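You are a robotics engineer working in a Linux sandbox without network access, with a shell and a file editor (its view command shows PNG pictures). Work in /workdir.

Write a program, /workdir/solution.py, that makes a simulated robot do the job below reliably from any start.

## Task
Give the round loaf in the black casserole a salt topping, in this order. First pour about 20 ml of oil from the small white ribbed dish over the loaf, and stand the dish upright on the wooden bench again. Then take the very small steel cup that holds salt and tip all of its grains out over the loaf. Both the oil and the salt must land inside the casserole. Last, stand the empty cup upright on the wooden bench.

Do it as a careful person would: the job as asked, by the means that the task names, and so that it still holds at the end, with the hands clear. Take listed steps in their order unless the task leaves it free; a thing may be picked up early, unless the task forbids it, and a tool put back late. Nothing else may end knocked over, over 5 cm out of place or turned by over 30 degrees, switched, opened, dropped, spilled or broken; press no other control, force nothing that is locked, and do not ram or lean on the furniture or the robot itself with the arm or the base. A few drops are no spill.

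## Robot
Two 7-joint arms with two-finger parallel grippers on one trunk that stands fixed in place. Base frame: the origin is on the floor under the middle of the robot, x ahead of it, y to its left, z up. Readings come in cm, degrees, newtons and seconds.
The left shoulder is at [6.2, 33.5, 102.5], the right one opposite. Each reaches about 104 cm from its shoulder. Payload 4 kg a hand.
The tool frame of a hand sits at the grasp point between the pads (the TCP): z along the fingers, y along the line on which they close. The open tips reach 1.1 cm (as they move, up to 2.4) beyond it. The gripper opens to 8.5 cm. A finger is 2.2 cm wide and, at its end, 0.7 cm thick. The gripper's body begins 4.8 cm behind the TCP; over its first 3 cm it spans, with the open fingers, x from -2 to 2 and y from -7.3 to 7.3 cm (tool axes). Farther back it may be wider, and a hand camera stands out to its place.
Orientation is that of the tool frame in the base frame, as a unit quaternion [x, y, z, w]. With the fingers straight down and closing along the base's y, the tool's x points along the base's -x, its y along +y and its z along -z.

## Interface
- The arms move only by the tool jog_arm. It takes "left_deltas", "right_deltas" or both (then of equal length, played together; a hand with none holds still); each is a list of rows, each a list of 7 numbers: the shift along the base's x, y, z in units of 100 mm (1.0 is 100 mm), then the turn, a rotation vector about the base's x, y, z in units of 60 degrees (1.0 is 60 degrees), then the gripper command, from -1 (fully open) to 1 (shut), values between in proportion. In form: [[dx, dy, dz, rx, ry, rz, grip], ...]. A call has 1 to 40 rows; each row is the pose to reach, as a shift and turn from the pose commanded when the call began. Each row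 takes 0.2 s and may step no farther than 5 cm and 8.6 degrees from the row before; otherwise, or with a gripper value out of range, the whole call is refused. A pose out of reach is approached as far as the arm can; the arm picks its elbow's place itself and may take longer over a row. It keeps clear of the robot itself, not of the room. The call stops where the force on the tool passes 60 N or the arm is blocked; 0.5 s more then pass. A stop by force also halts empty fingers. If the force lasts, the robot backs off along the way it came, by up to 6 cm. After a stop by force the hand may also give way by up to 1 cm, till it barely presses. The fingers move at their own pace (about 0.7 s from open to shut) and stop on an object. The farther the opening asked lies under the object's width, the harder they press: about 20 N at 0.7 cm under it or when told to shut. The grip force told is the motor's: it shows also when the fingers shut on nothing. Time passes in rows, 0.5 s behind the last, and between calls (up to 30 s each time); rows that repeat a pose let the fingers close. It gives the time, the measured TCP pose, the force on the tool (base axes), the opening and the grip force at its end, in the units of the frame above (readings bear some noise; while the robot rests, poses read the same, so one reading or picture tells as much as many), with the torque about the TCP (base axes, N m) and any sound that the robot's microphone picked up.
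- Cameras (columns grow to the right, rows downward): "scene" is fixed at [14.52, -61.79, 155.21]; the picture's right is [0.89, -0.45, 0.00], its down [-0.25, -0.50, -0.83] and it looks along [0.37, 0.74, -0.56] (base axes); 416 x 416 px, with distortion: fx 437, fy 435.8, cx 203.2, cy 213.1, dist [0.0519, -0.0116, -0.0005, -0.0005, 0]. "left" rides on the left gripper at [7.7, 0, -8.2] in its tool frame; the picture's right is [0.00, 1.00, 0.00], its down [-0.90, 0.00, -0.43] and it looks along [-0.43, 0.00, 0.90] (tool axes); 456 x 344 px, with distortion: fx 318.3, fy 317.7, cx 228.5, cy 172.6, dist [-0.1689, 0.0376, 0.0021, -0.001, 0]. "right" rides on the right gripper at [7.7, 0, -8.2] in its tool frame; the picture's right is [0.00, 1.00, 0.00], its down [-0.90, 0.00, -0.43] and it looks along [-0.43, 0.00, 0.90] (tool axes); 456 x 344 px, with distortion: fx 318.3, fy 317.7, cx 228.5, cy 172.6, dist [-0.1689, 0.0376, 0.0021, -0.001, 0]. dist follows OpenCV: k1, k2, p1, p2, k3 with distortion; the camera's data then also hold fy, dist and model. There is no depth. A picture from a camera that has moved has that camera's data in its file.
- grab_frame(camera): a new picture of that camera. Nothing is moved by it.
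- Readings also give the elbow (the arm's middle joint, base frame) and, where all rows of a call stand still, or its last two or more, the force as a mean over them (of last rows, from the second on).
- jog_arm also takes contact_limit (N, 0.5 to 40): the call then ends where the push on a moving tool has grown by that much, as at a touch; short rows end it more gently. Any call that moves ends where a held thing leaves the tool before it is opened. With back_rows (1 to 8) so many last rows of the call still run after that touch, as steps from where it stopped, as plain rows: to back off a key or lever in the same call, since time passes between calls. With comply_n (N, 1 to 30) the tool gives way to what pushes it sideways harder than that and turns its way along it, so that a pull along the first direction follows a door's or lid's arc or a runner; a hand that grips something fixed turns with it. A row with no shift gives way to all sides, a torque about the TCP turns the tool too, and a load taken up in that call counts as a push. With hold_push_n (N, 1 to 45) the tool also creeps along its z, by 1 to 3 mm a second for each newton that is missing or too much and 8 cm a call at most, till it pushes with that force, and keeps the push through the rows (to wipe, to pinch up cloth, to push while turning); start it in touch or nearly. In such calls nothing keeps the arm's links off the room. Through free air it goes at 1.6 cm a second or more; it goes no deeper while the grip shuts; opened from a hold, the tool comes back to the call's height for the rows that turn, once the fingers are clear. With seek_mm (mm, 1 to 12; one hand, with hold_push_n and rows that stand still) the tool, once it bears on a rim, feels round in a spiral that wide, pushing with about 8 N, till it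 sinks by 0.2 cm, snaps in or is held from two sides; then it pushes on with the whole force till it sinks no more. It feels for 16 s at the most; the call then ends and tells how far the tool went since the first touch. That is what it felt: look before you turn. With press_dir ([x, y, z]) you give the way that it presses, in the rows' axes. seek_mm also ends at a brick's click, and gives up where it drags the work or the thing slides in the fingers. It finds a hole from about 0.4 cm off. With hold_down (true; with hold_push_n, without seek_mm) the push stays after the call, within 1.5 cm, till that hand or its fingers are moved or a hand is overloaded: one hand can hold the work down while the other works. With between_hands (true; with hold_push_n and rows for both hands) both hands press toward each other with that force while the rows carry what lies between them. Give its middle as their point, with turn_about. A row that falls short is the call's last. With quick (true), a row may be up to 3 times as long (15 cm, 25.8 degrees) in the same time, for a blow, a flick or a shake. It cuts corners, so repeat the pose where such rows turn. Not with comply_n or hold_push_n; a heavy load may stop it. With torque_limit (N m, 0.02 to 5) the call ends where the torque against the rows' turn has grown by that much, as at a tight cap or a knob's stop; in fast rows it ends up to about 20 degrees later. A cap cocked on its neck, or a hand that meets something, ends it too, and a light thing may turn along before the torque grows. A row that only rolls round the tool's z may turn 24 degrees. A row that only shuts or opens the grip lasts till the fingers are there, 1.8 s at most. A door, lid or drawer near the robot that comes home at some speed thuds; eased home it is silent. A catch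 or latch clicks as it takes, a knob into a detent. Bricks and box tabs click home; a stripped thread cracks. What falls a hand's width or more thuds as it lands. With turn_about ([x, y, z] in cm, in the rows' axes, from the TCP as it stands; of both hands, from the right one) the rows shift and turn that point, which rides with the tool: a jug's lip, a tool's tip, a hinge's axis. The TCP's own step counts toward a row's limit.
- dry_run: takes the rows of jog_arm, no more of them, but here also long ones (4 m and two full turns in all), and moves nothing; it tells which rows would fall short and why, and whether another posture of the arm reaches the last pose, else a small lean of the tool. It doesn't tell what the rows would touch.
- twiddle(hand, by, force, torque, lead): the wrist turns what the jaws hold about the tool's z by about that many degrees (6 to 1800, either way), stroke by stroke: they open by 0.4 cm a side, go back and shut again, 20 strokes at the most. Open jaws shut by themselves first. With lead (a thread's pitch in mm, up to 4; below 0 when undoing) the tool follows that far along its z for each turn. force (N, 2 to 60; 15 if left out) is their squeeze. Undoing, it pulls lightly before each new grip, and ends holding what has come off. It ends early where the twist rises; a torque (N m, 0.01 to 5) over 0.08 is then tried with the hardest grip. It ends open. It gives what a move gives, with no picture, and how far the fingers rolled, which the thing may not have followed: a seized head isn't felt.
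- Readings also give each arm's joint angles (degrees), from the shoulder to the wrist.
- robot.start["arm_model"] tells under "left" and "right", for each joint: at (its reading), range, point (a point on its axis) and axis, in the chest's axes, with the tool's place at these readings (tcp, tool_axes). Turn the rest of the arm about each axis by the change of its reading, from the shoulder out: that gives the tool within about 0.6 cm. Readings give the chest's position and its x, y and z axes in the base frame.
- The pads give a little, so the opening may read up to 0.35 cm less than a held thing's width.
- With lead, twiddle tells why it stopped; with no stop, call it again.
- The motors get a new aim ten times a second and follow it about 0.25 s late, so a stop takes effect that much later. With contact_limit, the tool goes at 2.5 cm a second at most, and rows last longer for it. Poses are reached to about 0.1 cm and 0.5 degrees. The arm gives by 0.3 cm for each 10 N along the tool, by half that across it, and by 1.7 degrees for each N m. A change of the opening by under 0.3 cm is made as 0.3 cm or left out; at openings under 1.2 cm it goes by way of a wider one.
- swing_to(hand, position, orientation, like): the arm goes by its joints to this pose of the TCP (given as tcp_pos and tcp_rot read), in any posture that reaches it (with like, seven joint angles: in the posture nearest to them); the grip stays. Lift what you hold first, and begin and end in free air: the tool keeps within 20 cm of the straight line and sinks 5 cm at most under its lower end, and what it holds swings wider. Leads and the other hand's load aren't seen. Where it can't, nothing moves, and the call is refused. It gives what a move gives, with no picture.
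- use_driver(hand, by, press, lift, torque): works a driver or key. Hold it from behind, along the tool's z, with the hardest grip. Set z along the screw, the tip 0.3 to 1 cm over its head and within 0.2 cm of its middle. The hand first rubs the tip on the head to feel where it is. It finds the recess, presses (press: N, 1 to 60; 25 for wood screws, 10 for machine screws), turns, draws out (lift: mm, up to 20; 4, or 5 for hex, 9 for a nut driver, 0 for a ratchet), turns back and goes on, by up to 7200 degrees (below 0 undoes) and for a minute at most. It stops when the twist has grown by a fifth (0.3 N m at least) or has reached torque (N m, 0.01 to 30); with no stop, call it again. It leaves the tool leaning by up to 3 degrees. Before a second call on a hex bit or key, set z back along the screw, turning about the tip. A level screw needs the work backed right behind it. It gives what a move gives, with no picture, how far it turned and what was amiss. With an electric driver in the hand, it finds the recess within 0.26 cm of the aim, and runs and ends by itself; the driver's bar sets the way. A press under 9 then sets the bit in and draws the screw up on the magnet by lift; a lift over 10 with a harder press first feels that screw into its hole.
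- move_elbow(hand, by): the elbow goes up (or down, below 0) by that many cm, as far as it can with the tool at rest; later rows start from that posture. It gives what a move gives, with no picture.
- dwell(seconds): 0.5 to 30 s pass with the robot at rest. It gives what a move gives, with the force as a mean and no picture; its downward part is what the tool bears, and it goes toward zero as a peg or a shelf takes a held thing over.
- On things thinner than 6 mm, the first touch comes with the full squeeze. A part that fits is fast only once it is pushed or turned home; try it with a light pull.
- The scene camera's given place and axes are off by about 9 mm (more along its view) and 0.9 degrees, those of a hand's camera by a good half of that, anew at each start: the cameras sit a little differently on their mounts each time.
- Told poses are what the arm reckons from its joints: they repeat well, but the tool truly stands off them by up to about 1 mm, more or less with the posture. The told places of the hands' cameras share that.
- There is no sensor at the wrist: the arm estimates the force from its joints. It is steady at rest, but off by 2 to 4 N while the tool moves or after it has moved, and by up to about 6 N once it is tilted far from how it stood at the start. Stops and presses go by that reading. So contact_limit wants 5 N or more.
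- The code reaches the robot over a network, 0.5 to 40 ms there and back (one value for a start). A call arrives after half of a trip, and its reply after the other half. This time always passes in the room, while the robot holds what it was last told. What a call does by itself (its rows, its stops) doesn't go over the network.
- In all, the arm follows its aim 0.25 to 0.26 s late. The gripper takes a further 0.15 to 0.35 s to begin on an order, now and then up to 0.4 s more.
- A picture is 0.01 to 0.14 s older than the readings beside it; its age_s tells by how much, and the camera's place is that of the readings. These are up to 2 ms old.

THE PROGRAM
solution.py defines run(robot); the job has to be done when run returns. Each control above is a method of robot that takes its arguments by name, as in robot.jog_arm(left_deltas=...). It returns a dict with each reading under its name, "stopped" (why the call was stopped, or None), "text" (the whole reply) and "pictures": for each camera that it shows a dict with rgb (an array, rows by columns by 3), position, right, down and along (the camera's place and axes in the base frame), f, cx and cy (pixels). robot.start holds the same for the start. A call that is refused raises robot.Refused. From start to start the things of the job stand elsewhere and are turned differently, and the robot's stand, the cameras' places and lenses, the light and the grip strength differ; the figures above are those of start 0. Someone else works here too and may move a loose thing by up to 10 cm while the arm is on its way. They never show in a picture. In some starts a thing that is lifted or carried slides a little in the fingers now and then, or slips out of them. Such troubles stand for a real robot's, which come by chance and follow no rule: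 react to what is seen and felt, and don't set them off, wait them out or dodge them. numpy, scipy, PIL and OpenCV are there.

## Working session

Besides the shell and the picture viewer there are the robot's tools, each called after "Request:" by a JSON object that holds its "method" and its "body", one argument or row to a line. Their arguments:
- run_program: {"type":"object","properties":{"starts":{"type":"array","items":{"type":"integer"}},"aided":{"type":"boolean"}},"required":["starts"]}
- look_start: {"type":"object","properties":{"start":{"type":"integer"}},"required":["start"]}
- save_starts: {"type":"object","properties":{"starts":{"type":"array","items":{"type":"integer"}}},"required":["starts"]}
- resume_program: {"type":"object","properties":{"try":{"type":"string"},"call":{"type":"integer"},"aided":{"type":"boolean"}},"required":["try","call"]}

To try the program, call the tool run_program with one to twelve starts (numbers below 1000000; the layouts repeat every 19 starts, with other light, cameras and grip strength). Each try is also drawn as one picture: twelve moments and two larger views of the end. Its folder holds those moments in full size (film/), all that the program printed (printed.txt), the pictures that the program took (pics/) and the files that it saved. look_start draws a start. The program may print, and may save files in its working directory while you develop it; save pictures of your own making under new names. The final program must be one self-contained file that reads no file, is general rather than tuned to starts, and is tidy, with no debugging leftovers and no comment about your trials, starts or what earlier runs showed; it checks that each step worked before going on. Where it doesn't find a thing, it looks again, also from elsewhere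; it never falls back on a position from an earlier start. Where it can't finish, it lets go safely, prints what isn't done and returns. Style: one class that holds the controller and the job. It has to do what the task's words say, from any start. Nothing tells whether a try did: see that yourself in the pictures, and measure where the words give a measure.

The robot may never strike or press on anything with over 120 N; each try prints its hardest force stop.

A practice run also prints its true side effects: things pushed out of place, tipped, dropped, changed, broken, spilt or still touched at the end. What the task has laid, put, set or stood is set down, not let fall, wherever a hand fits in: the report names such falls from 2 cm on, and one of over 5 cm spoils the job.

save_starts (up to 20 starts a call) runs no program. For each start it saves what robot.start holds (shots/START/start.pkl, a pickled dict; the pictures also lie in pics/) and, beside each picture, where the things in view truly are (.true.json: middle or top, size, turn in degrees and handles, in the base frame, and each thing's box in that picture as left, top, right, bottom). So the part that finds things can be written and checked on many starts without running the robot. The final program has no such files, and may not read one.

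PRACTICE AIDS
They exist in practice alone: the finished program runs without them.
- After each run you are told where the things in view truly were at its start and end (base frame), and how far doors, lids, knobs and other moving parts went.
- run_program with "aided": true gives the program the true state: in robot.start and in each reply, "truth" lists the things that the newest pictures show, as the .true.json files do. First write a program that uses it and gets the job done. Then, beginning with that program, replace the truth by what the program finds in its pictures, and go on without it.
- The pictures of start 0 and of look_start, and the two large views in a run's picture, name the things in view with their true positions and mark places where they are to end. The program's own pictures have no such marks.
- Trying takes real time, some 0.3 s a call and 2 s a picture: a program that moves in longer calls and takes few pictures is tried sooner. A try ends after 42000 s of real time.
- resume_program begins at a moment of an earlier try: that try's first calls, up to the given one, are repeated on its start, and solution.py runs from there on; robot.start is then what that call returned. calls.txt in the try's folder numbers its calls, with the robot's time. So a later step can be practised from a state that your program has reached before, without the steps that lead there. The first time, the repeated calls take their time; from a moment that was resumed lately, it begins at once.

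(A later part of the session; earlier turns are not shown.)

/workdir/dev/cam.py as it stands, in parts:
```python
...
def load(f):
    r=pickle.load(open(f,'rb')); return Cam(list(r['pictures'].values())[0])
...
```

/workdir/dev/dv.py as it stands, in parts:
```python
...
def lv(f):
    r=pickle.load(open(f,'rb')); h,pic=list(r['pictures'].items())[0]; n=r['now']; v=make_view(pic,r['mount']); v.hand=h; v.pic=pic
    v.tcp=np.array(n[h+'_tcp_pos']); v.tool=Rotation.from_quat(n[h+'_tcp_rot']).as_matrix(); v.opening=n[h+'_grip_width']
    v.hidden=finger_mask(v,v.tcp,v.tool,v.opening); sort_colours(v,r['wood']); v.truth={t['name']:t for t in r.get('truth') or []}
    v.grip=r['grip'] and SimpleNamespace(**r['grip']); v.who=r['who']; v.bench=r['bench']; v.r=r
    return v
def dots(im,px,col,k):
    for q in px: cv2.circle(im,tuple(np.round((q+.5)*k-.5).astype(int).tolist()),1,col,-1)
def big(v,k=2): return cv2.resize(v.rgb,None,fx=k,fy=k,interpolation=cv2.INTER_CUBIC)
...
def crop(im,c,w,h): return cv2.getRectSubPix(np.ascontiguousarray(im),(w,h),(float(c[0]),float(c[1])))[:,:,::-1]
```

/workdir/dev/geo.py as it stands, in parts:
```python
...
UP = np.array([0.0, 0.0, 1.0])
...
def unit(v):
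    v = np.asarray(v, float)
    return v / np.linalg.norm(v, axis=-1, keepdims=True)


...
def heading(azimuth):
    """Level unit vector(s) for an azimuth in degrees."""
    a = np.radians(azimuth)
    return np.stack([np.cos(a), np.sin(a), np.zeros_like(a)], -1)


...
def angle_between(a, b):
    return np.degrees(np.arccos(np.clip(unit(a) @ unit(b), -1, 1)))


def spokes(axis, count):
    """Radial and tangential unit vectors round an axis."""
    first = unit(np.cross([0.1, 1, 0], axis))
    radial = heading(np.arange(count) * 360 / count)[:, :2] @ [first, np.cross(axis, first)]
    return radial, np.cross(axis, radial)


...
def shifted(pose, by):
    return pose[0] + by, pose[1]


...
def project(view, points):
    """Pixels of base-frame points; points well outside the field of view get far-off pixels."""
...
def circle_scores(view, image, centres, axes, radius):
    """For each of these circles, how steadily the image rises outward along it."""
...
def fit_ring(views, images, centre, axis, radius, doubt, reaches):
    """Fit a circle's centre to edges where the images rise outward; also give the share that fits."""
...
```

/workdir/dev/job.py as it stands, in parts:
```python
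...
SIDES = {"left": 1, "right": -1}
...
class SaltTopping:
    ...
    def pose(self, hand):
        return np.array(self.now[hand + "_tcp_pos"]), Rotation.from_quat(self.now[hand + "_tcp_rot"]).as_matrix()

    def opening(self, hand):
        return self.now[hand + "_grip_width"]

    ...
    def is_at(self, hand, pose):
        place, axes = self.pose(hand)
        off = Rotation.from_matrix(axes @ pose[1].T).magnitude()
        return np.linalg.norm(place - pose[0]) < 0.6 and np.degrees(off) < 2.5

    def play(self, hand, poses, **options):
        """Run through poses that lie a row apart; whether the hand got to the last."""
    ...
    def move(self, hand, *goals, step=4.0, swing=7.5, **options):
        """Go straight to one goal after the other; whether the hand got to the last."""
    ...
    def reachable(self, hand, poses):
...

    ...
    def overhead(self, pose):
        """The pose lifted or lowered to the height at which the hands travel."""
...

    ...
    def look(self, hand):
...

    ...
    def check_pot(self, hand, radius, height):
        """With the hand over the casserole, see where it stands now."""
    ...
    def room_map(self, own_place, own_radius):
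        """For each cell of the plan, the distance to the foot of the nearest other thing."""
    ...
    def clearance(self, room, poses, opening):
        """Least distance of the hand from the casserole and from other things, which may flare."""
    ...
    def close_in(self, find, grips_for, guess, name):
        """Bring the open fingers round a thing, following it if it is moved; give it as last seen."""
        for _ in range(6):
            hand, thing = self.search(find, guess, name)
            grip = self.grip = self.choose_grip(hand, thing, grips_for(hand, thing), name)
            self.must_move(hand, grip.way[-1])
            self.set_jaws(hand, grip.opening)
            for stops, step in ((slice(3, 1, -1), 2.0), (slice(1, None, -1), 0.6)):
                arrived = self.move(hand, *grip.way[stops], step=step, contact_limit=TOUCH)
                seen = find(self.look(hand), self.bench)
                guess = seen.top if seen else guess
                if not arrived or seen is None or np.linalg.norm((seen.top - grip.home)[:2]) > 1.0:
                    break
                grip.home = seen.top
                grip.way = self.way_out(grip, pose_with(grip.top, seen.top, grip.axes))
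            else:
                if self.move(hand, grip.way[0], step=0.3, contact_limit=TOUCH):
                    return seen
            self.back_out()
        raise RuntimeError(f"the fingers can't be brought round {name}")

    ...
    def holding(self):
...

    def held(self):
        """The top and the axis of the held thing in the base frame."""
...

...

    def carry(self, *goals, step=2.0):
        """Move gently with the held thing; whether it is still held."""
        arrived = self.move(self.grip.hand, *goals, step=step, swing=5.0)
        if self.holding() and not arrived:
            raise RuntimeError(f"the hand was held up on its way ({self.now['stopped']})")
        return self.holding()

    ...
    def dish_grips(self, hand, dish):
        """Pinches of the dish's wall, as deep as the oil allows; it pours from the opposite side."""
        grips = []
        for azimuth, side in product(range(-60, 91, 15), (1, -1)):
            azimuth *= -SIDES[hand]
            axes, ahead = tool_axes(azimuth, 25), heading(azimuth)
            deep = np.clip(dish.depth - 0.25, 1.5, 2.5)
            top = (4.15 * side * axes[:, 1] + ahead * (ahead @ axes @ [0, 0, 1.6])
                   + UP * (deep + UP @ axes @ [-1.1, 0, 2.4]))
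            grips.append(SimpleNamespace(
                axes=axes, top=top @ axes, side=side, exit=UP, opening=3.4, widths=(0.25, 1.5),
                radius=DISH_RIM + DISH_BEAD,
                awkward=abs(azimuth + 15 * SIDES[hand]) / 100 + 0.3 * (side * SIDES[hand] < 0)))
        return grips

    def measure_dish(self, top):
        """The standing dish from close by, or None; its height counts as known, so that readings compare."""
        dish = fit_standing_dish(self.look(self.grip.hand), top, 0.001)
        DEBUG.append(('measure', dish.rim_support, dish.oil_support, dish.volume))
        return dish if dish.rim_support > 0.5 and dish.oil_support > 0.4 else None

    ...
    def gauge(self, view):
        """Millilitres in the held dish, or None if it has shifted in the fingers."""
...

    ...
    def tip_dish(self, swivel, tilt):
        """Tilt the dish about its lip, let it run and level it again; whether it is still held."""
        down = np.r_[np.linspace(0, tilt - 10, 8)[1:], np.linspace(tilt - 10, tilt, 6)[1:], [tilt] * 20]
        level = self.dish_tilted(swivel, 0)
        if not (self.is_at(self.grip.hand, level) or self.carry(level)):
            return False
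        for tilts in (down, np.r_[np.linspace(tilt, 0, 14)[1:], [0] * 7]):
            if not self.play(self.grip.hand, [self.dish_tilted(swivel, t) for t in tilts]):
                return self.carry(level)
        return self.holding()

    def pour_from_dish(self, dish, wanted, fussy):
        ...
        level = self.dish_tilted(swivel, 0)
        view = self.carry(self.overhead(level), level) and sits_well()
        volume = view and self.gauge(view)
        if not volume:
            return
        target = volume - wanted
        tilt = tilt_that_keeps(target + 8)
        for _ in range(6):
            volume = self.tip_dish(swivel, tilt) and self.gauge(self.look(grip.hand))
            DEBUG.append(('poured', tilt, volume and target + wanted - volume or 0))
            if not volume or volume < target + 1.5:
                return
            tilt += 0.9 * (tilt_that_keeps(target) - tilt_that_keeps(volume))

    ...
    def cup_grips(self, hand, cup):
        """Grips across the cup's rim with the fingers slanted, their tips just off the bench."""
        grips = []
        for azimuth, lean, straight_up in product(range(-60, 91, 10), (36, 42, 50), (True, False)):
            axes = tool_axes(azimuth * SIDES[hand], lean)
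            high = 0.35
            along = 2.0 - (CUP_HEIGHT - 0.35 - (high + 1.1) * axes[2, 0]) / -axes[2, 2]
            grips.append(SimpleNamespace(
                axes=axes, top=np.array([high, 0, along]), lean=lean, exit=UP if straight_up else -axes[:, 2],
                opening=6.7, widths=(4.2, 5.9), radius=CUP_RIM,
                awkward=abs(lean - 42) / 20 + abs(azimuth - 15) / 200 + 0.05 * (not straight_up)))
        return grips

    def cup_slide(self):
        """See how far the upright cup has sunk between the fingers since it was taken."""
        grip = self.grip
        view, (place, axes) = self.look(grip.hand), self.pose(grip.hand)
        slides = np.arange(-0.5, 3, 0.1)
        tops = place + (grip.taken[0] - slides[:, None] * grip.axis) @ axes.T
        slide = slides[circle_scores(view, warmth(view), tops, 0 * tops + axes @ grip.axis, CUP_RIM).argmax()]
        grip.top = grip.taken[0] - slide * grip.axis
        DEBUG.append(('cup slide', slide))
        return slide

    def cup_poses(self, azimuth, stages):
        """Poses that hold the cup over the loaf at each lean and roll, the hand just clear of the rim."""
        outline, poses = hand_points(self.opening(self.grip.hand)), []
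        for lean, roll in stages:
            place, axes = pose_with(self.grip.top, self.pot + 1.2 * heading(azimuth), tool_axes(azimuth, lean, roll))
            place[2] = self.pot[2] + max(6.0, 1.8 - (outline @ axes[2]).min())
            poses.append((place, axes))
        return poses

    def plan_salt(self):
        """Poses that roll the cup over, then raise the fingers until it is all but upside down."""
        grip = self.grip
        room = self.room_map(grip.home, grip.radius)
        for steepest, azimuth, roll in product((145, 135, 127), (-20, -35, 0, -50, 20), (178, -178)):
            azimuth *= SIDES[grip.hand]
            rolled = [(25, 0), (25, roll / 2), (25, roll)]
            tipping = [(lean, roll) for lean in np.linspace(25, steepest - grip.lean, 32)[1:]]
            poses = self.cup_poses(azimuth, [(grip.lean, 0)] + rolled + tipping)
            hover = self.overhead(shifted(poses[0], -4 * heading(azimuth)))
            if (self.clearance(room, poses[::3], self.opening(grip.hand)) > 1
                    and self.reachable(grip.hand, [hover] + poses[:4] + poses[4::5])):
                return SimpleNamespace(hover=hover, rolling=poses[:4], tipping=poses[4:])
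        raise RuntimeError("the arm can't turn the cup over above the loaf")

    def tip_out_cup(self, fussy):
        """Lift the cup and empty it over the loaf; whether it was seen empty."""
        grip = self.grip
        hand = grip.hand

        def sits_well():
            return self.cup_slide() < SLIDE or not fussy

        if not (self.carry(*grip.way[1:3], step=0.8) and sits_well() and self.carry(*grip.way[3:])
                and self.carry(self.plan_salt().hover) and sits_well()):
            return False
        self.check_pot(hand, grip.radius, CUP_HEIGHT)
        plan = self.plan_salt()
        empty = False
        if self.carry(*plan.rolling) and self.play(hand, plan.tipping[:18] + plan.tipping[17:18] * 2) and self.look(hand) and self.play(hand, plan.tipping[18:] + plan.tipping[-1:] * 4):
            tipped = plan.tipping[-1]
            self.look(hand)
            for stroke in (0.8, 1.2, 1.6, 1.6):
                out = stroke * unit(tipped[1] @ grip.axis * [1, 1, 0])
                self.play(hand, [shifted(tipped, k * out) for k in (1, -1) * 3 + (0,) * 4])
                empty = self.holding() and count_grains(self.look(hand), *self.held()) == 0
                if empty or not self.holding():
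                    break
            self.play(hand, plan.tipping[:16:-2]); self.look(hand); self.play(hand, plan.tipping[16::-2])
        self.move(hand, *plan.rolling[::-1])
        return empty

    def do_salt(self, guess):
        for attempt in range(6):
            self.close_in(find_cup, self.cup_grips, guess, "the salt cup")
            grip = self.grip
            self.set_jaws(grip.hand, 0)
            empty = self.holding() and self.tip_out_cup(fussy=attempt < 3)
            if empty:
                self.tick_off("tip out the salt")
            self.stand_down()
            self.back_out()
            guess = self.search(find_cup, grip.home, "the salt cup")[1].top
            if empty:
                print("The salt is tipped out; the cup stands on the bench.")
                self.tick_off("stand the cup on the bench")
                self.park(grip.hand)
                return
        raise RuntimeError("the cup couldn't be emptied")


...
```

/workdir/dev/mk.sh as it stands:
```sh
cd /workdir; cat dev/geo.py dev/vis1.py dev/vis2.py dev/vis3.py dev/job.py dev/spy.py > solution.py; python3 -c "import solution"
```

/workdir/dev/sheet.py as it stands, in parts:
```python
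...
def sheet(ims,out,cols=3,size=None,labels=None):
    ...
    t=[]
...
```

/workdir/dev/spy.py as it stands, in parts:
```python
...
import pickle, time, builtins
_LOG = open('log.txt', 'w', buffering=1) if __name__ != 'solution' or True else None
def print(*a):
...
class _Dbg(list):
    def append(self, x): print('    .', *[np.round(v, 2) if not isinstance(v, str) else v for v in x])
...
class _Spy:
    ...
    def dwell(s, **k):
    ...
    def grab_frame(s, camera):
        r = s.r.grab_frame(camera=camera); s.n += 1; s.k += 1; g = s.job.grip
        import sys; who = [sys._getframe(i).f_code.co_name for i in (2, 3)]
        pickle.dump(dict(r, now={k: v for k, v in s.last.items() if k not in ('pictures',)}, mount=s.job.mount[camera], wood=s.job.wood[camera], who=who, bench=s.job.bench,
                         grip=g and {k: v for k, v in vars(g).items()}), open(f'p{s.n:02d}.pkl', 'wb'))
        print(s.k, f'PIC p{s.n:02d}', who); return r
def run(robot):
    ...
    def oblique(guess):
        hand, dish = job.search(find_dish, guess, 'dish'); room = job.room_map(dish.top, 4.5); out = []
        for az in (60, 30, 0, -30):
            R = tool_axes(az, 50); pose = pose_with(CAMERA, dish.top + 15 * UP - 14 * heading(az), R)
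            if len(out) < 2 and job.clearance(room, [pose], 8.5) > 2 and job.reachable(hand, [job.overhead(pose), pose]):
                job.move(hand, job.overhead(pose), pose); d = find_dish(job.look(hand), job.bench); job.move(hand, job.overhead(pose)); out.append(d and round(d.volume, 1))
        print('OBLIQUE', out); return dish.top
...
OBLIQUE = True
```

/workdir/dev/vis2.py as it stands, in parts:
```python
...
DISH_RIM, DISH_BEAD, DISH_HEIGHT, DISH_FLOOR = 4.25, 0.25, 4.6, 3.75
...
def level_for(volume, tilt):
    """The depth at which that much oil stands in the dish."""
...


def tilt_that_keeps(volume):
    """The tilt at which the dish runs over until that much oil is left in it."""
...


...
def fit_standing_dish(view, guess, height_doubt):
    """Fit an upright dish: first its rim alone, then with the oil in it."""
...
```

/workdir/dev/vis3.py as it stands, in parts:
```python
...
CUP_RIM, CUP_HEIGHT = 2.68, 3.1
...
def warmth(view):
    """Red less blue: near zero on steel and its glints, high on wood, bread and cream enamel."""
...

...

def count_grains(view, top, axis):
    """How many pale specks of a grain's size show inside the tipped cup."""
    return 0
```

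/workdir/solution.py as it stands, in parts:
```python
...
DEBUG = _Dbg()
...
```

View /workdir/dev/v.png

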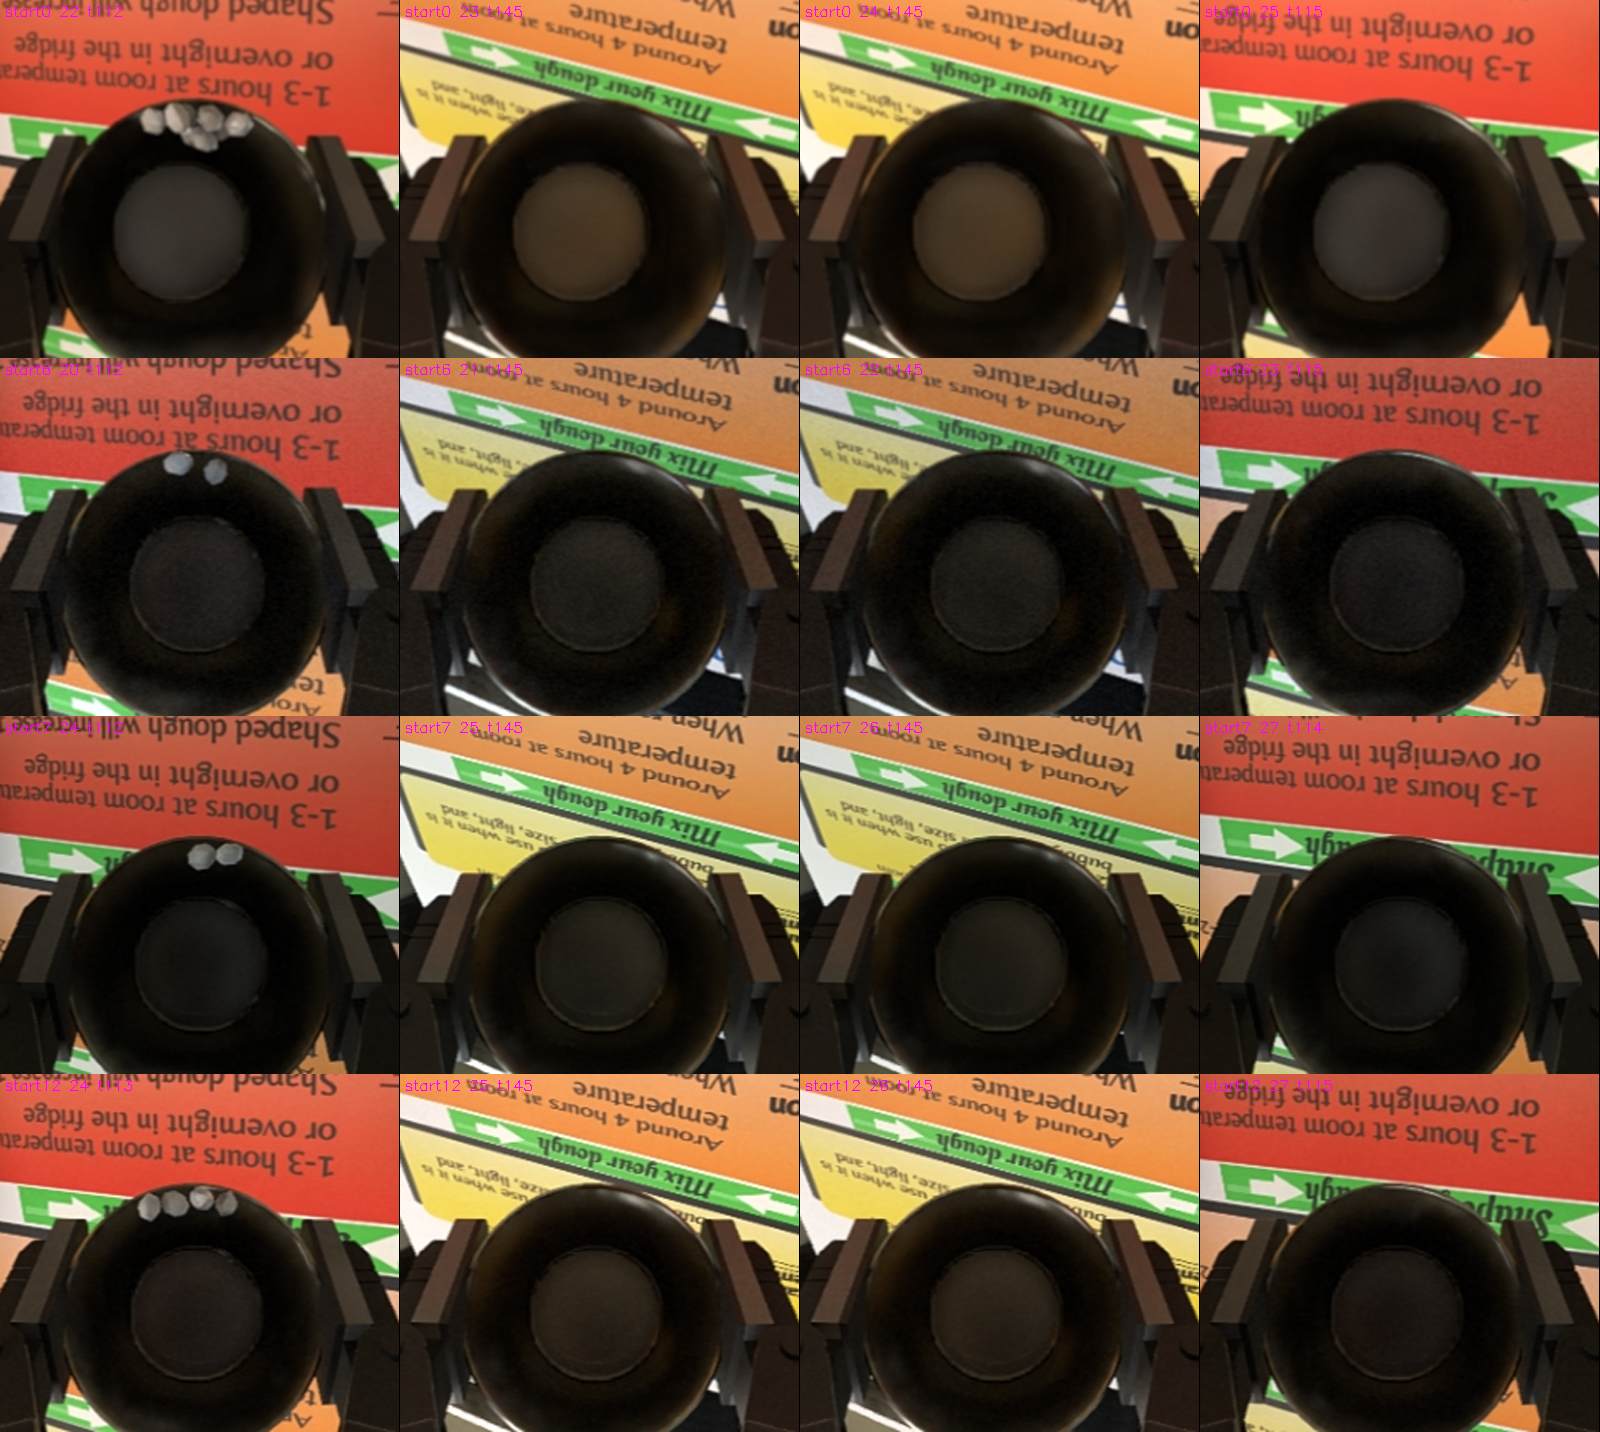

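```bash
cd /workdir && python3 - <<'E'
p='dev/vis3.py'; s=open(p).read()
a=s.index('def count_grains')
s=s[:a]+'''def grains_left(view, top, axis):
    """Whether pale specks of a grain's size show in the dark inside of the tipped cup."""
    shifts = np.mgrid[-1.5:1.51:0.15, -1.5:1.51:0.15].reshape(2, -1).T @ view.axes[:2]
    bright = view.rgb.max(2).astype(np.float32)
    top = top + shifts[circle_scores(view, bright, top + shifts, 0 * shifts + axis, CUP_RIM).argmax()]
    top = fit_ring([view], [bright], top, axis, CUP_RIM, 0.5, (6, 4, 3))[0]
    inside = np.zeros(bright.shape, np.uint8)
    cv2.fillConvexPoly(inside, project(view, top + (CUP_RIM - 0.25) * spokes(axis, 48)[0]).astype(np.int32), 1)
    pale = cv2.GaussianBlur(view.rgb, (0, 0), 1.0).min(2) * inside
    grain, heap = (cv2.getStructuringElement(cv2.MORPH_ELLIPSE, (size, size)) for size in (7, 31))
    specks = cv2.morphologyEx(cv2.morphologyEx(pale, cv2.MORPH_OPEN, grain), cv2.MORPH_TOPHAT, heap)
    DEBUG.append(('specks', specks.max()))
    return specks.max() > 35
'''
open(p,'w').write(s)
E
cat > dev/t21.py <<'E'
exec(open('dev/dv.py').read())
for run in sys.argv[1:]:
    out=[]
    for f in sorted(glob.glob(f'runs/{run}/p*.pkl')):
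        r=pickle.load(open(f,'rb'))
        if r['who'][0]!='tip_out_cup': continue
        v=lv(f); t=v.grip.taken[0] if hasattr(v.grip,'taken') else v.grip.taken_top
        top,ax=v.tcp+v.tool@t,v.tool@v.grip.axis
        grains_left(v,top,ax); out.append((round(angle_between(ax,UP)),int(DEBUG[-1][1])))
    print(run,out)
E
python3 dev/t21.py 011_start0 011_start6 011_start7 011_start12 010_start0 010_start7 010_start10 010_start12 010_start14
cat > dev/t22.py <<'E'
exec(open('dev/dv.py').read())
ims=[];L=[]
for run in sys.argv[1:]:
    for f in sorted(glob.glob(f'runs/{run}/p*.pkl')):
        r=pickle.load(open(f,'rb'))
        if not r['who'][0].startswith('cup_'): continue
        v=lv(f); t=v.grip.taken[0] if hasattr(v.grip,'taken') else v.grip.taken_top
        top,ax=v.tcp+v.tool@t,v.tool@v.grip.axis
        im=big(v,2); dots(im,project(v,top+CUP_RIM*spokes(ax,40)[0]),(255,0,0),2)
        ims.append(crop(im,(456,470),480,430)); L.append(f'{run[4:]} {f[-6:-4]}')
sheet(ims,'dev/v.png',6,(280,250),L)
E
python3 dev/t22.py 011_start0 011_start6 011_start7 011_start12 010_start0 010_start14
```

```text
011_start0 [(112, 135), (145, 19), (145, 21), (115, 25)]
011_start6 [(112, 115), (145, 47), (145, 70), (115, 23)]
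011_start7 [(112, 110), (145, 17), (145, 14), (114, 16)]
011_start12 [(113, 131), (145, 18), (145, 18), (115, 22)]
010_start0 [(112, 145), (145, 24), (145, 24), (115, 21)]
010_start7 [(112, 113), (145, 17), (145, 16), (114, 20)]
010_start10 [(112, 176), (145, 37), (145, 43), (115, 23)]
010_start12 [(112, 118), (145, 29), (145, 41), (115, 19)]
010_start14 [(113, 92), (144, 46), (145, 22), (115, 23)]
```

View /workdir/dev/v.png

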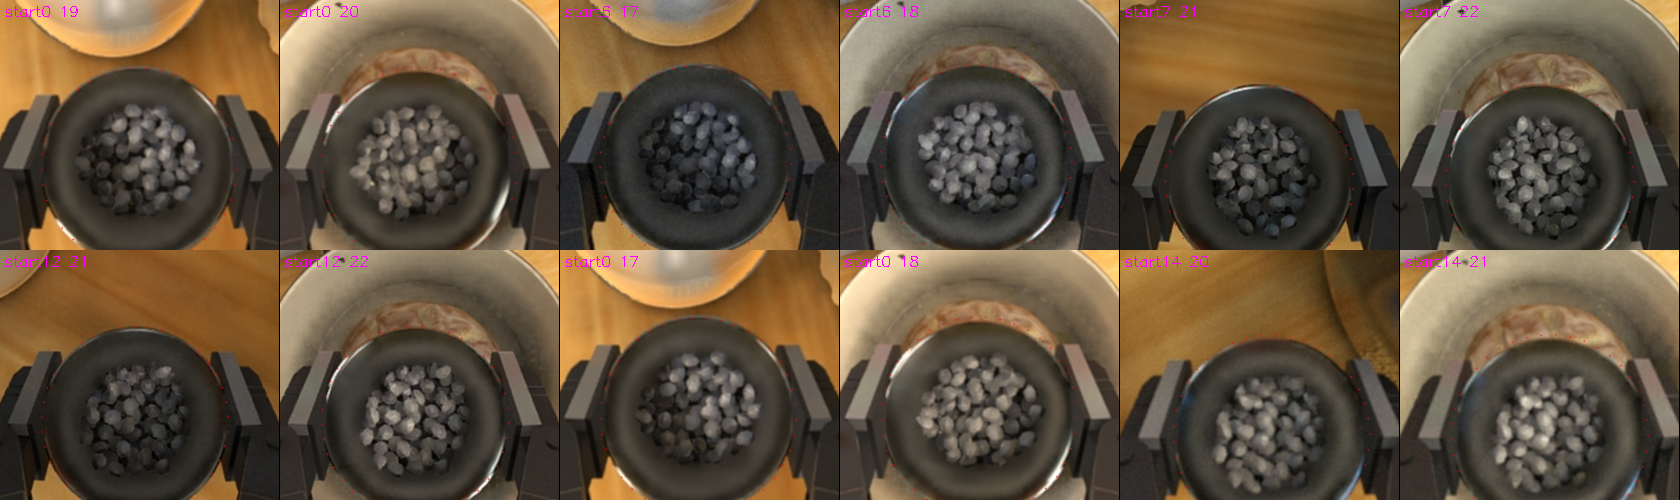

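```bash
cd /workdir && python3 - <<'E'
p='dev/vis3.py'; s=open(p).read()
s=s.replace("return specks.max() > 35","return specks.max() > 55")
open(p,'w').write(s)

p='dev/job.py'; s=open(p).read()
a=s.index('    def cup_slide'); b=s.index('    def cup_poses')
s=s[:a]+'''    def cup_shift(self):
        """See how far the upright cup has shifted between the fingers since it was taken."""
        grip = self.grip
        view, (place, axes) = self.look(grip.hand), self.pose(grip.hand)
        shifts = np.mgrid[-2:2.01:0.1, 0:1, -2:2.51:0.1].reshape(3, -1).T
        tops = place + (grip.taken[0] + shifts) @ axes.T
        shift = shifts[circle_scores(view, warmth(view), tops, 0 * tops + axes @ grip.axis, CUP_RIM).argmax()]
        DEBUG.append(('cup shift', shift))
        return np.linalg.norm(shift)

'''+s[b:]
a=s.index('    def plan_salt'); b=s.index('    def do_salt')
s=s[:a]+'''    def plan_salt(self):
        """Poses that roll the cup over, then raise the fingers until it is all but upside down."""
        grip = self.grip
        room = self.room_map(grip.home, grip.radius)
        for steepest, azimuth, roll in product((145, 135, 127), (-20, -35, 0, -50, 20), (178, -178)):
            azimuth *= SIDES[grip.hand]
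            level, = self.cup_poses(azimuth, [(grip.lean, 0)])
            rolling = self.cup_poses(azimuth, [(25, r) for r in np.linspace(0, roll, 25)])
            tipping = self.cup_poses(azimuth, [(lean, roll) for lean in np.linspace(25, steepest - grip.lean, 31)])
            hover = self.overhead(shifted(level, -4 * heading(azimuth)))
            poses = [hover, level] + rolling[::6] + tipping[3::3]
            if self.clearance(room, poses, self.opening(grip.hand)) > 1 and self.reachable(grip.hand, poses):
                return SimpleNamespace(hover=hover, level=level, rolling=rolling, tipping=tipping)
        raise RuntimeError("the arm can't turn the cup over above the loaf")

    def empty_cup(self, tipping):
        """Tip the rolled cup out, with a shake if grains stay in it; whether it was seen empty."""
        hand, tipped, half_way = self.grip.hand, tipping[-1], 18
        out = unit(tipped[1] @ self.grip.axis * [1, 1, 0])
        for first, stroke in ((0, 0), (half_way, 0.8), (half_way, 1.5)):
            shake = [shifted(tipped, k * stroke * out) for k in (1, -1) * 3] if stroke else []
            if not (self.play(hand, tipping[first:] + [tipped] * 3)
                    and self.play(hand, shake + tipping[:half_way - 1:-2]) and self.holding()):
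                return False
            if not grains_left(self.look(hand), *self.held()):
                return True
        return False

    def tip_out_cup(self, fussy):
        """Lift the cup and empty it over the loaf, unless it has to be taken anew; whether it is empty."""
        grip = self.grip
        hand, width = grip.hand, self.opening(grip.hand)

        def sits_well():
            return not fussy or self.cup_shift() < 1.0 and self.opening(hand) > width - 0.2

        if not (self.carry(*grip.way[1:3], step=0.8) and sits_well() and self.carry(*grip.way[3:])
                and self.carry(self.plan_salt().hover) and sits_well()):
            return False
        self.check_pot(hand, grip.radius, CUP_HEIGHT)
        plan = self.plan_salt()
        empty = (self.carry(plan.level, plan.rolling[0]) and self.play(hand, plan.rolling)
                 and self.holding() and self.empty_cup(plan.tipping))
        if self.is_at(hand, plan.level) or self.move(hand, plan.tipping[0]):
            self.play(hand, plan.rolling[::-1])
        self.move(hand, plan.level)
        self.cup_shift()
        return empty

'''+s[b:]
s=s.replace('''    def carry(self, *goals, step=2.0):
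        """Move gently with the held thing; whether it is still held."""
        arrived = self.move(self.grip.hand, *goals, step=step, swing=5.0)''','''    def carry(self, *goals, step=None):
        """Move at the held thing's pace; whether it is still held."""
        pace = self.grip.pace
        arrived = self.move(self.grip.hand, *goals, step=step or 4 * pace, swing=7.5 * pace ** 0.5)''')
s=s.replace("radius=DISH_RIM + DISH_BEAD,\n","radius=DISH_RIM + DISH_BEAD, pace=0.5,\n")
s=s.replace("opening=6.7, widths=(4.2, 5.9), radius=CUP_RIM,","opening=6.7, widths=(4.2, 5.9), radius=CUP_RIM, pace=0.9,")
s=s.replace('''        grip = self.grip
        view, (place, axes), depth = self.look(grip.hand), self.pose(grip.hand), level_for(volume, 0)''','''        grip = self.grip
        view, (place, axes), depth = self.calm_look(), self.pose(grip.hand), level_for(volume, 0)''')
s=s.replace('''    def measure_dish(self, top):''','''    def calm_look(self):
        """A picture from the hand at the dish, once the oil has come to rest."""
        self.now = self.robot.dwell(seconds=1.5)
        return self.look(self.grip.hand)

    def measure_dish(self, top):''')
s=s.replace("fit_standing_dish(self.look(self.grip.hand), top, 0.001)","fit_standing_dish(self.calm_look(), top, 0.001)")
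s=s.replace("self.tip_dish(swivel, tilt) and self.gauge(self.look(grip.hand))","self.tip_dish(swivel, tilt) and self.gauge(self.calm_look())")
s=s.replace("np.r_[np.linspace(tilt, 0, 14)[1:], [0] * 7]","np.r_[np.linspace(tilt, 0, 14)[1:], 0, 0]")
s=s.replace("tilt += 0.9 * (tilt_that_keeps(target) - tilt_that_keeps(volume))","tilt += max(tilt_that_keeps(target + 2) - tilt_that_keeps(volume), 0.3)")
open(p,'w').write(s)

p='dev/spy.py'; s=open(p).read()
s=s.replace("for az in (60, 30, 0, -30):","for az in (60, 30, 0, -30, 90, -60, -90):").replace("for i in (2, 3)]","for i in (2, 3, 4)]")
s=s.replace("if __name__ != 'solution' or True else None","")
open(p,'w').write(s)
E
cat > dev/sum.sh <<'E'
for d in "$@"; do echo "== $d"; grep -E "GRIP|SEEN|OBLIQUE|poured|Poured|STOP|shift|specks|\. measure|held dish|Stopping|Not done|Error|error|approached|dry \['" $d/log.txt | sed -e 's/ J \[[^]]*\]//' -e 's/^    \. //' -e 's/^held dish \([0-9.]*\) \([0-9.]*\) \[[^]]*\] \(\[[^]]*\]\).*/seat \1 \2 \3/' -e 's/^GRIP the //' -e 's/ pot .*//' -e 's/exit \[0. 0. 1.\]//' -e 's/^SEEN the [a-z]* [a-z]* /seen /' -e 's/ force .*//' -e 's/  */ /g' | cut -c1-170 | awk '/^(oil dish|salt cup)/{printf "\n"} {printf "%s; ",$0} END{print ""}'; done
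E
sh dev/mk.sh; rm -f log.txt
```

```text
(no output)
```

Request:
{"method": "run_program", "body": {
  "starts": [20,21,22,23,24,28,30,32],
  "aided": true
}}

```text
start 20: the program ran to its end; ended at 221 s after 120 calls; force stops 0; side effects: none; picture: runs/012_start20/film.png
truly, at the start (base frame, cm): oil dish middle [55.7, -13.8, 89.3], turned -70.0 degrees; casserole middle [52.0, 7.0, 92.6], turned 0.0 degrees; steel measuring cup middle [40.4, 31.0, 88.5], turned 25.0 degrees; jar lid middle [45.4, 42.0, 102.7], turned -90.0 degrees; sourdough loaf middle [51.9, 7.0, 91.0]; cream mug middle [56.0, 40.4, 102.5], turned 100.0 degrees; process poster board middle [74.7, 0.6, 123.0], turned -90.0 degrees; wide starter jar middle [45.4, 42.0, 95.2], turned -90.0 degrees; small ribbed bowl lid middle [58.6, 36.9, 96.9], turned -90.0 degrees; small ribbed bowl middle [58.6, 36.9, 92.2], turned -90.0 degrees
truly, at the end (base frame, cm): oil dish middle [56.7, -14.4, 89.3], turned -88.0 degrees; casserole middle [52.0, 7.0, 92.6], turned 0.0 degrees; timber bench top [58.0, -55.0, 87.0], turned -90.0 degrees; steel measuring cup middle [40.4, 31.0, 88.5], turned 17.0 degrees; jar lid middle [45.4, 42.0, 102.7], turned -90.0 degrees; cream mug middle [56.0, 40.4, 102.5], turned 100.0 degrees; wide starter jar middle [45.4, 42.0, 95.2], turned -90.0 degrees; salt jar lid middle [51.7, -47.0, 94.7], turned -90.0 degrees; small ribbed bowl lid middle [58.6, 36.9, 96.9], turned -90.0 degrees; salt jar middle [51.7, -47.0, 91.1], turned -90.0 degrees; small ribbed bowl middle [58.6, 36.9, 92.2], turned -90.0 degrees; flour tub lid middle [52.6, -74.2, 104.7], turned -95.0 degrees
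OBLIQUE [76.2]
Poured 20.3 ml of oil; the dish stands on the bench.
OBLIQUE [56.6]
The salt is tipped out; the cup stands on the bench.
Done.

start 21: the program ran to its end; ended at 241 s after 129 calls; force stops 0; side effects: none; picture: runs/012_start21/film.png
truly, at the start (base frame, cm): oil dish middle [49.5, -16.2, 89.3], turned -139.0 degrees; casserole middle [57.0, 12.0, 92.6], turned 0.0 degrees; steel measuring cup middle [43.4, 28.9, 88.5], turned -82.0 degrees; jar lid middle [50.4, 47.0, 102.7], turned -90.0 degrees; sourdough loaf middle [56.9, 12.0, 91.0]; cream mug middle [61.0, 45.4, 102.5], turned 100.0 degrees; wide starter jar middle [50.4, 47.0, 95.2], turned -90.0 degrees
truly, at the end (base frame, cm): oil dish middle [49.5, -16.3, 89.3], turned -139.0 degrees; casserole middle [57.0, 12.0, 92.6], turned 0.0 degrees; steel measuring cup middle [43.6, 28.9, 88.5], turned -82.0 degrees; jar lid middle [50.4, 47.0, 102.7], turned -90.0 degrees; small sieve middle [50.7, -66.6, 106.5], turned -149.0 degrees; wide starter jar middle [50.4, 47.0, 95.2], turned -90.0 degrees; cream mug middle [61.0, 45.4, 102.5], turned 100.0 degrees; salt jar lid middle [56.7, -42.0, 94.7], turned -90.0 degrees; small ribbed bowl lid middle [63.6, 41.9, 96.9], turned -90.0 degrees; salt jar middle [56.7, -42.0, 91.1], turned -90.0 degrees; flour tub lid middle [57.6, -69.2, 104.7], turned -95.0 degrees; small ribbed bowl middle [63.6, 41.9, 92.2], turned -90.0 degrees
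OBLIQUE [55.5]
Poured 19.3 ml of oil; the dish stands on the bench.
OBLIQUE [35.5, 34.4]
The salt is tipped out; the cup stands on the bench.
Done.

start 22: the program ran to its end; ended at 277 s after 154 calls; force stops 0; side effects: none; picture: runs/012_start22/film.png
truly, at the start (base frame, cm): oil dish middle [40.7, -22.7, 89.3], turned 35.0 degrees; casserole middle [52.0, 2.0, 92.6], turned 0.0 degrees; timber bench top [58.0, -60.0, 87.0], turned -90.0 degrees; steel measuring cup middle [41.9, 24.4, 88.5], turned -80.0 degrees; jar lid middle [45.4, 37.0, 102.7], turned -90.0 degrees; cream mug middle [56.0, 35.4, 102.5], turned 100.0 degrees; wide starter jar middle [45.4, 37.0, 95.2], turned -90.0 degrees; sourdough loaf middle [51.9, 2.0, 91.0]; small ribbed bowl lid middle [58.6, 31.9, 96.9], turned -90.0 degrees; process poster board middle [74.7, -4.4, 123.0], turned -90.0 degrees; small ribbed bowl middle [58.6, 31.9, 92.2], turned -90.0 degrees
truly, at the end (base frame, cm): oil dish middle [40.9, -22.8, 89.3], turned 31.0 degrees; casserole middle [52.0, 2.0, 92.6], turned 0.0 degrees; timber bench top [58.0, -60.0, 87.0], turned -90.0 degrees; steel measuring cup middle [41.9, 24.6, 88.5], turned -82.0 degrees; jar lid middle [45.4, 37.0, 102.7], turned -90.0 degrees; wide starter jar middle [45.4, 37.0, 95.2], turned -90.0 degrees; cream mug middle [56.0, 35.4, 102.5], turned 100.0 degrees; salt jar lid middle [51.7, -52.0, 94.7], turned -90.0 degrees; small ribbed bowl lid middle [58.6, 31.9, 96.9], turned -90.0 degrees; salt jar middle [51.7, -52.0, 91.1], turned -90.0 degrees; small sieve middle [45.7, -76.6, 106.5], turned -149.0 degrees; recipe sign middle [71.6, -37.7, 104.0], turned -90.0 degrees; small ribbed bowl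 middle [58.6, 31.9, 92.2], turned -90.0 degrees; red box lid middle [57.5, -76.9, 109.5], turned -95.0 degrees
OBLIQUE [68.6, 65.9]
Poured 19.6 ml of oil; the dish stands on the bench.
OBLIQUE [50.6, 48.1]
The salt is tipped out; the cup stands on the bench.
Done.

start 23: the program ran to its end; ended at 309 s after 170 calls; force stops 0; side effects: none; picture: runs/012_start23/film.png
truly, at the start (base frame, cm): oil dish middle [53.2, -35.3, 89.3], turned -103.0 degrees; casserole middle [57.0, 7.0, 92.6], turned 0.0 degrees; steel measuring cup middle [45.6, 31.2, 88.5], turned -121.0 degrees; jar lid middle [50.4, 42.0, 102.7], turned -90.0 degrees; cream mug middle [61.0, 40.4, 102.5], turned 100.0 degrees; wide starter jar middle [50.4, 42.0, 95.2], turned -90.0 degrees; sourdough loaf middle [56.9, 7.0, 91.0]; small ribbed bowl lid middle [63.6, 36.9, 96.9], turned -90.0 degrees
truly, at the end (base frame, cm): oil dish middle [53.6, -35.1, 89.3], turned -95.0 degrees; casserole middle [57.0, 7.0, 92.6], turned 0.0 degrees; steel measuring cup middle [45.3, 31.5, 88.5], turned -128.0 degrees; jar lid middle [50.4, 42.0, 102.7], turned -90.0 degrees; wide starter jar middle [50.4, 42.0, 95.2], turned -90.0 degrees; cream mug middle [61.0, 40.4, 102.5], turned 100.0 degrees; salt jar lid middle [56.7, -47.0, 94.7], turned -90.0 degrees; small ribbed bowl lid middle [63.6, 36.9, 96.9], turned -90.0 degrees; salt jar middle [56.7, -47.0, 91.1], turned -90.0 degrees; small ribbed bowl middle [63.6, 36.9, 92.2], turned -90.0 degrees
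OBLIQUE [72.8, 72.9]
Poured 18.9 ml of oil; the dish stands on the bench.
OBLIQUE [54.6, 55.5]
The salt is tipped out; the cup stands on the bench.
Done.

start 24: the program ran to its end; ended at 247 s after 130 calls; force stops 0; side effects: none; picture: runs/012_start24/film.png
truly, at the start (base frame, cm): oil dish middle [49.5, -24.8, 89.3], turned 97.0 degrees; casserole middle [62.0, 7.0, 92.6], turned 0.0 degrees; timber bench top [68.0, -55.0, 87.0], turned -90.0 degrees; steel measuring cup middle [58.1, 24.6, 88.5], turned 179.0 degrees; jar lid middle [55.4, 42.0, 102.7], turned -90.0 degrees; sourdough loaf middle [61.9, 7.0, 91.0]
truly, at the end (base frame, cm): oil dish middle [49.4, -25.0, 89.3], turned 99.0 degrees; casserole middle [62.0, 7.0, 92.6], turned 0.0 degrees; timber bench top [68.0, -55.0, 87.0], turned -90.0 degrees; steel measuring cup middle [58.1, 24.7, 88.5], turned -175.0 degrees; jar lid middle [55.4, 42.0, 102.7], turned -90.0 degrees; wide starter jar middle [55.4, 42.0, 95.2], turned -90.0 degrees; cream mug middle [66.0, 40.4, 102.5], turned 100.0 degrees; salt jar lid middle [61.7, -47.0, 94.7], turned -90.0 degrees; small sieve middle [55.7, -71.6, 106.5], turned -149.0 degrees; salt jar middle [61.7, -47.0, 91.1], turned -90.0 degrees; small ribbed bowl lid middle [68.6, 36.9, 96.9], turned -90.0 degrees
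OBLIQUE [69.0, 69.6]
Poured 18.2 ml of oil; the dish stands on the bench.
OBLIQUE [49.6, 50.0]
The salt is tipped out; the cup stands on the bench.
Done.

start 28: the program ran to its end; ended at 388 s after 197 calls; force stops 0; side effects: none; picture: runs/012_start28/film.png
truly, at the start (base frame, cm): oil dish middle [46.9, -30.5, 89.3], turned -110.0 degrees; casserole middle [57.0, 7.0, 92.6], turned 0.0 degrees; timber bench top [63.0, -55.0, 87.0], turned -90.0 degrees; steel measuring cup middle [46.4, 26.0, 88.5], turned -11.0 degrees; jar lid middle [50.4, 42.0, 102.7], turned -90.0 degrees; cream mug middle [61.0, 40.4, 102.5], turned 100.0 degrees; sourdough loaf middle [56.9, 7.0, 91.0]; wide starter jar middle [50.4, 42.0, 95.2], turned -90.0 degrees; process poster board middle [79.7, 0.6, 123.0], turned -90.0 degrees; small ribbed bowl lid middle [63.6, 36.9, 96.9], turned -90.0 degrees
truly, at the end (base frame, cm): oil dish middle [49.1, -30.5, 89.3], turned -128.0 degrees; casserole middle [57.0, 7.0, 92.6], turned 0.0 degrees; timber bench top [63.0, -55.0, 87.0], turned -90.0 degrees; steel measuring cup middle [46.3, 26.0, 88.5], turned -14.0 degrees; jar lid middle [50.4, 42.0, 102.7], turned -90.0 degrees; wide starter jar middle [50.4, 42.0, 95.2], turned -90.0 degrees; cream mug middle [61.0, 40.4, 102.5], turned 100.0 degrees; salt jar lid middle [56.7, -47.0, 94.7], turned -90.0 degrees; small sieve middle [50.7, -71.6, 106.5], turned -149.0 degrees; small ribbed bowl lid middle [63.6, 36.9, 96.9], turned -90.0 degrees; salt jar middle [56.7, -47.0, 91.1], turned -90.0 degrees; red box lid middle [62.5, -71.9, 109.5], turned -95.0 degrees; small ribbed bowl middle [63.6, 36.9, 92.2], turned -90.0 degrees; flour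 tub lid middle [57.6, -74.2, 104.7], turned -95.0 degrees
truly, parts that move: thermometer box flap turns from 0 (shut) to 170 (open) degrees: -0 at the start, -0 to -0 on the way, -0 at the end
OBLIQUE [61.4, 60.8]
Poured 19.4 ml of oil; the dish stands on the bench.
OBLIQUE [36.6, 37.1]
The salt is tipped out; the cup stands on the bench.
Done.

start 30: the program ran to its end; ended at 226 s after 121 calls; force stops 0; side effects: none; picture: runs/012_start30/film.png
truly, at the start (base frame, cm): oil dish middle [60.6, -25.1, 89.3], turned -148.0 degrees; casserole middle [57.0, 7.0, 92.6], turned 0.0 degrees; timber bench top [63.0, -55.0, 87.0], turned -90.0 degrees; steel measuring cup middle [50.4, 26.2, 88.5], turned 39.0 degrees; jar lid middle [50.4, 42.0, 102.7], turned -90.0 degrees; sourdough loaf middle [56.9, 7.0, 91.0]; cream mug middle [61.0, 40.4, 102.5], turned 100.0 degrees; process poster board middle [79.7, 0.6, 123.0], turned -90.0 degrees; wide starter jar middle [50.4, 42.0, 95.2], turned -90.0 degrees
truly, at the end (base frame, cm): oil dish middle [60.7, -25.3, 89.3], turned -150.0 degrees; casserole middle [57.0, 7.0, 92.6], turned 0.0 degrees; timber bench top [63.0, -55.0, 87.0], turned -90.0 degrees; steel measuring cup middle [50.5, 26.2, 88.5], turned 39.0 degrees; jar lid middle [50.4, 42.0, 102.7], turned -90.0 degrees; wide starter jar middle [50.4, 42.0, 95.2], turned -90.0 degrees; cream mug middle [61.0, 40.4, 102.5], turned 100.0 degrees; salt jar lid middle [56.7, -47.0, 94.7], turned -90.0 degrees; small sieve middle [50.7, -71.6, 106.5], turned -149.0 degrees; small ribbed bowl lid middle [63.6, 36.9, 96.9], turned -90.0 degrees; salt jar middle [56.7, -47.0, 91.1], turned -90.0 degrees; small ribbed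 bowl middle [63.6, 36.9, 92.2], turned -90.0 degrees; flour tub lid middle [57.6, -74.2, 104.7], turned -95.0 degrees
OBLIQUE [63.7]
Poured 21.5 ml of oil; the dish stands on the bench.
OBLIQUE [44.5]
The salt is tipped out; the cup stands on the bench.
Done.

start 32: the program ran to its end; ended at 429 s after 262 calls; force stops 0; side effects: lid cup tipped; spilled 13 ml or g; lid cup was dropped, not set down; something was spilt; picture: runs/012_start32/film.png
truly, at the start (base frame, cm): oil dish middle [60.3, -7.9, 89.3], turned -53.0 degrees; casserole middle [57.0, 12.0, 92.6], turned 0.0 degrees; steel measuring cup middle [49.6, 32.5, 88.5], turned 57.0 degrees; jar lid middle [50.4, 47.0, 102.7], turned -90.0 degrees; sourdough loaf middle [56.9, 12.0, 91.0]; process poster board middle [79.7, 5.6, 123.0], turned -90.0 degrees
truly, at the end (base frame, cm): oil dish middle [60.3, -8.2, 89.3], turned -55.0 degrees; casserole middle [57.0, 12.0, 92.6], turned 0.0 degrees; steel measuring cup middle [51.0, 35.8, 89.2], turned 63.0 degrees; jar lid middle [50.4, 47.0, 102.7], turned -90.0 degrees; cream mug middle [61.0, 45.4, 102.5], turned 100.0 degrees; wide starter jar middle [50.4, 47.0, 95.2], turned -90.0 degrees; small ribbed bowl lid middle [63.6, 41.9, 96.9], turned -90.0 degrees; small ribbed bowl middle [63.6, 41.9, 92.2], turned -90.0 degrees; sourdough loaf middle [56.9, 12.0, 91.0]; process poster board middle [79.7, 5.6, 123.0], turned -90.0 degrees
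OBLIQUE [66.7, 66.6]
Poured 17.7 ml of oil; the dish stands on the bench.
OBLIQUE [47.8, 47.7]
Stopping: the salt cup isn't to be seen standing on the bench
Not done: tip out the salt; stand the cup on the bench
```

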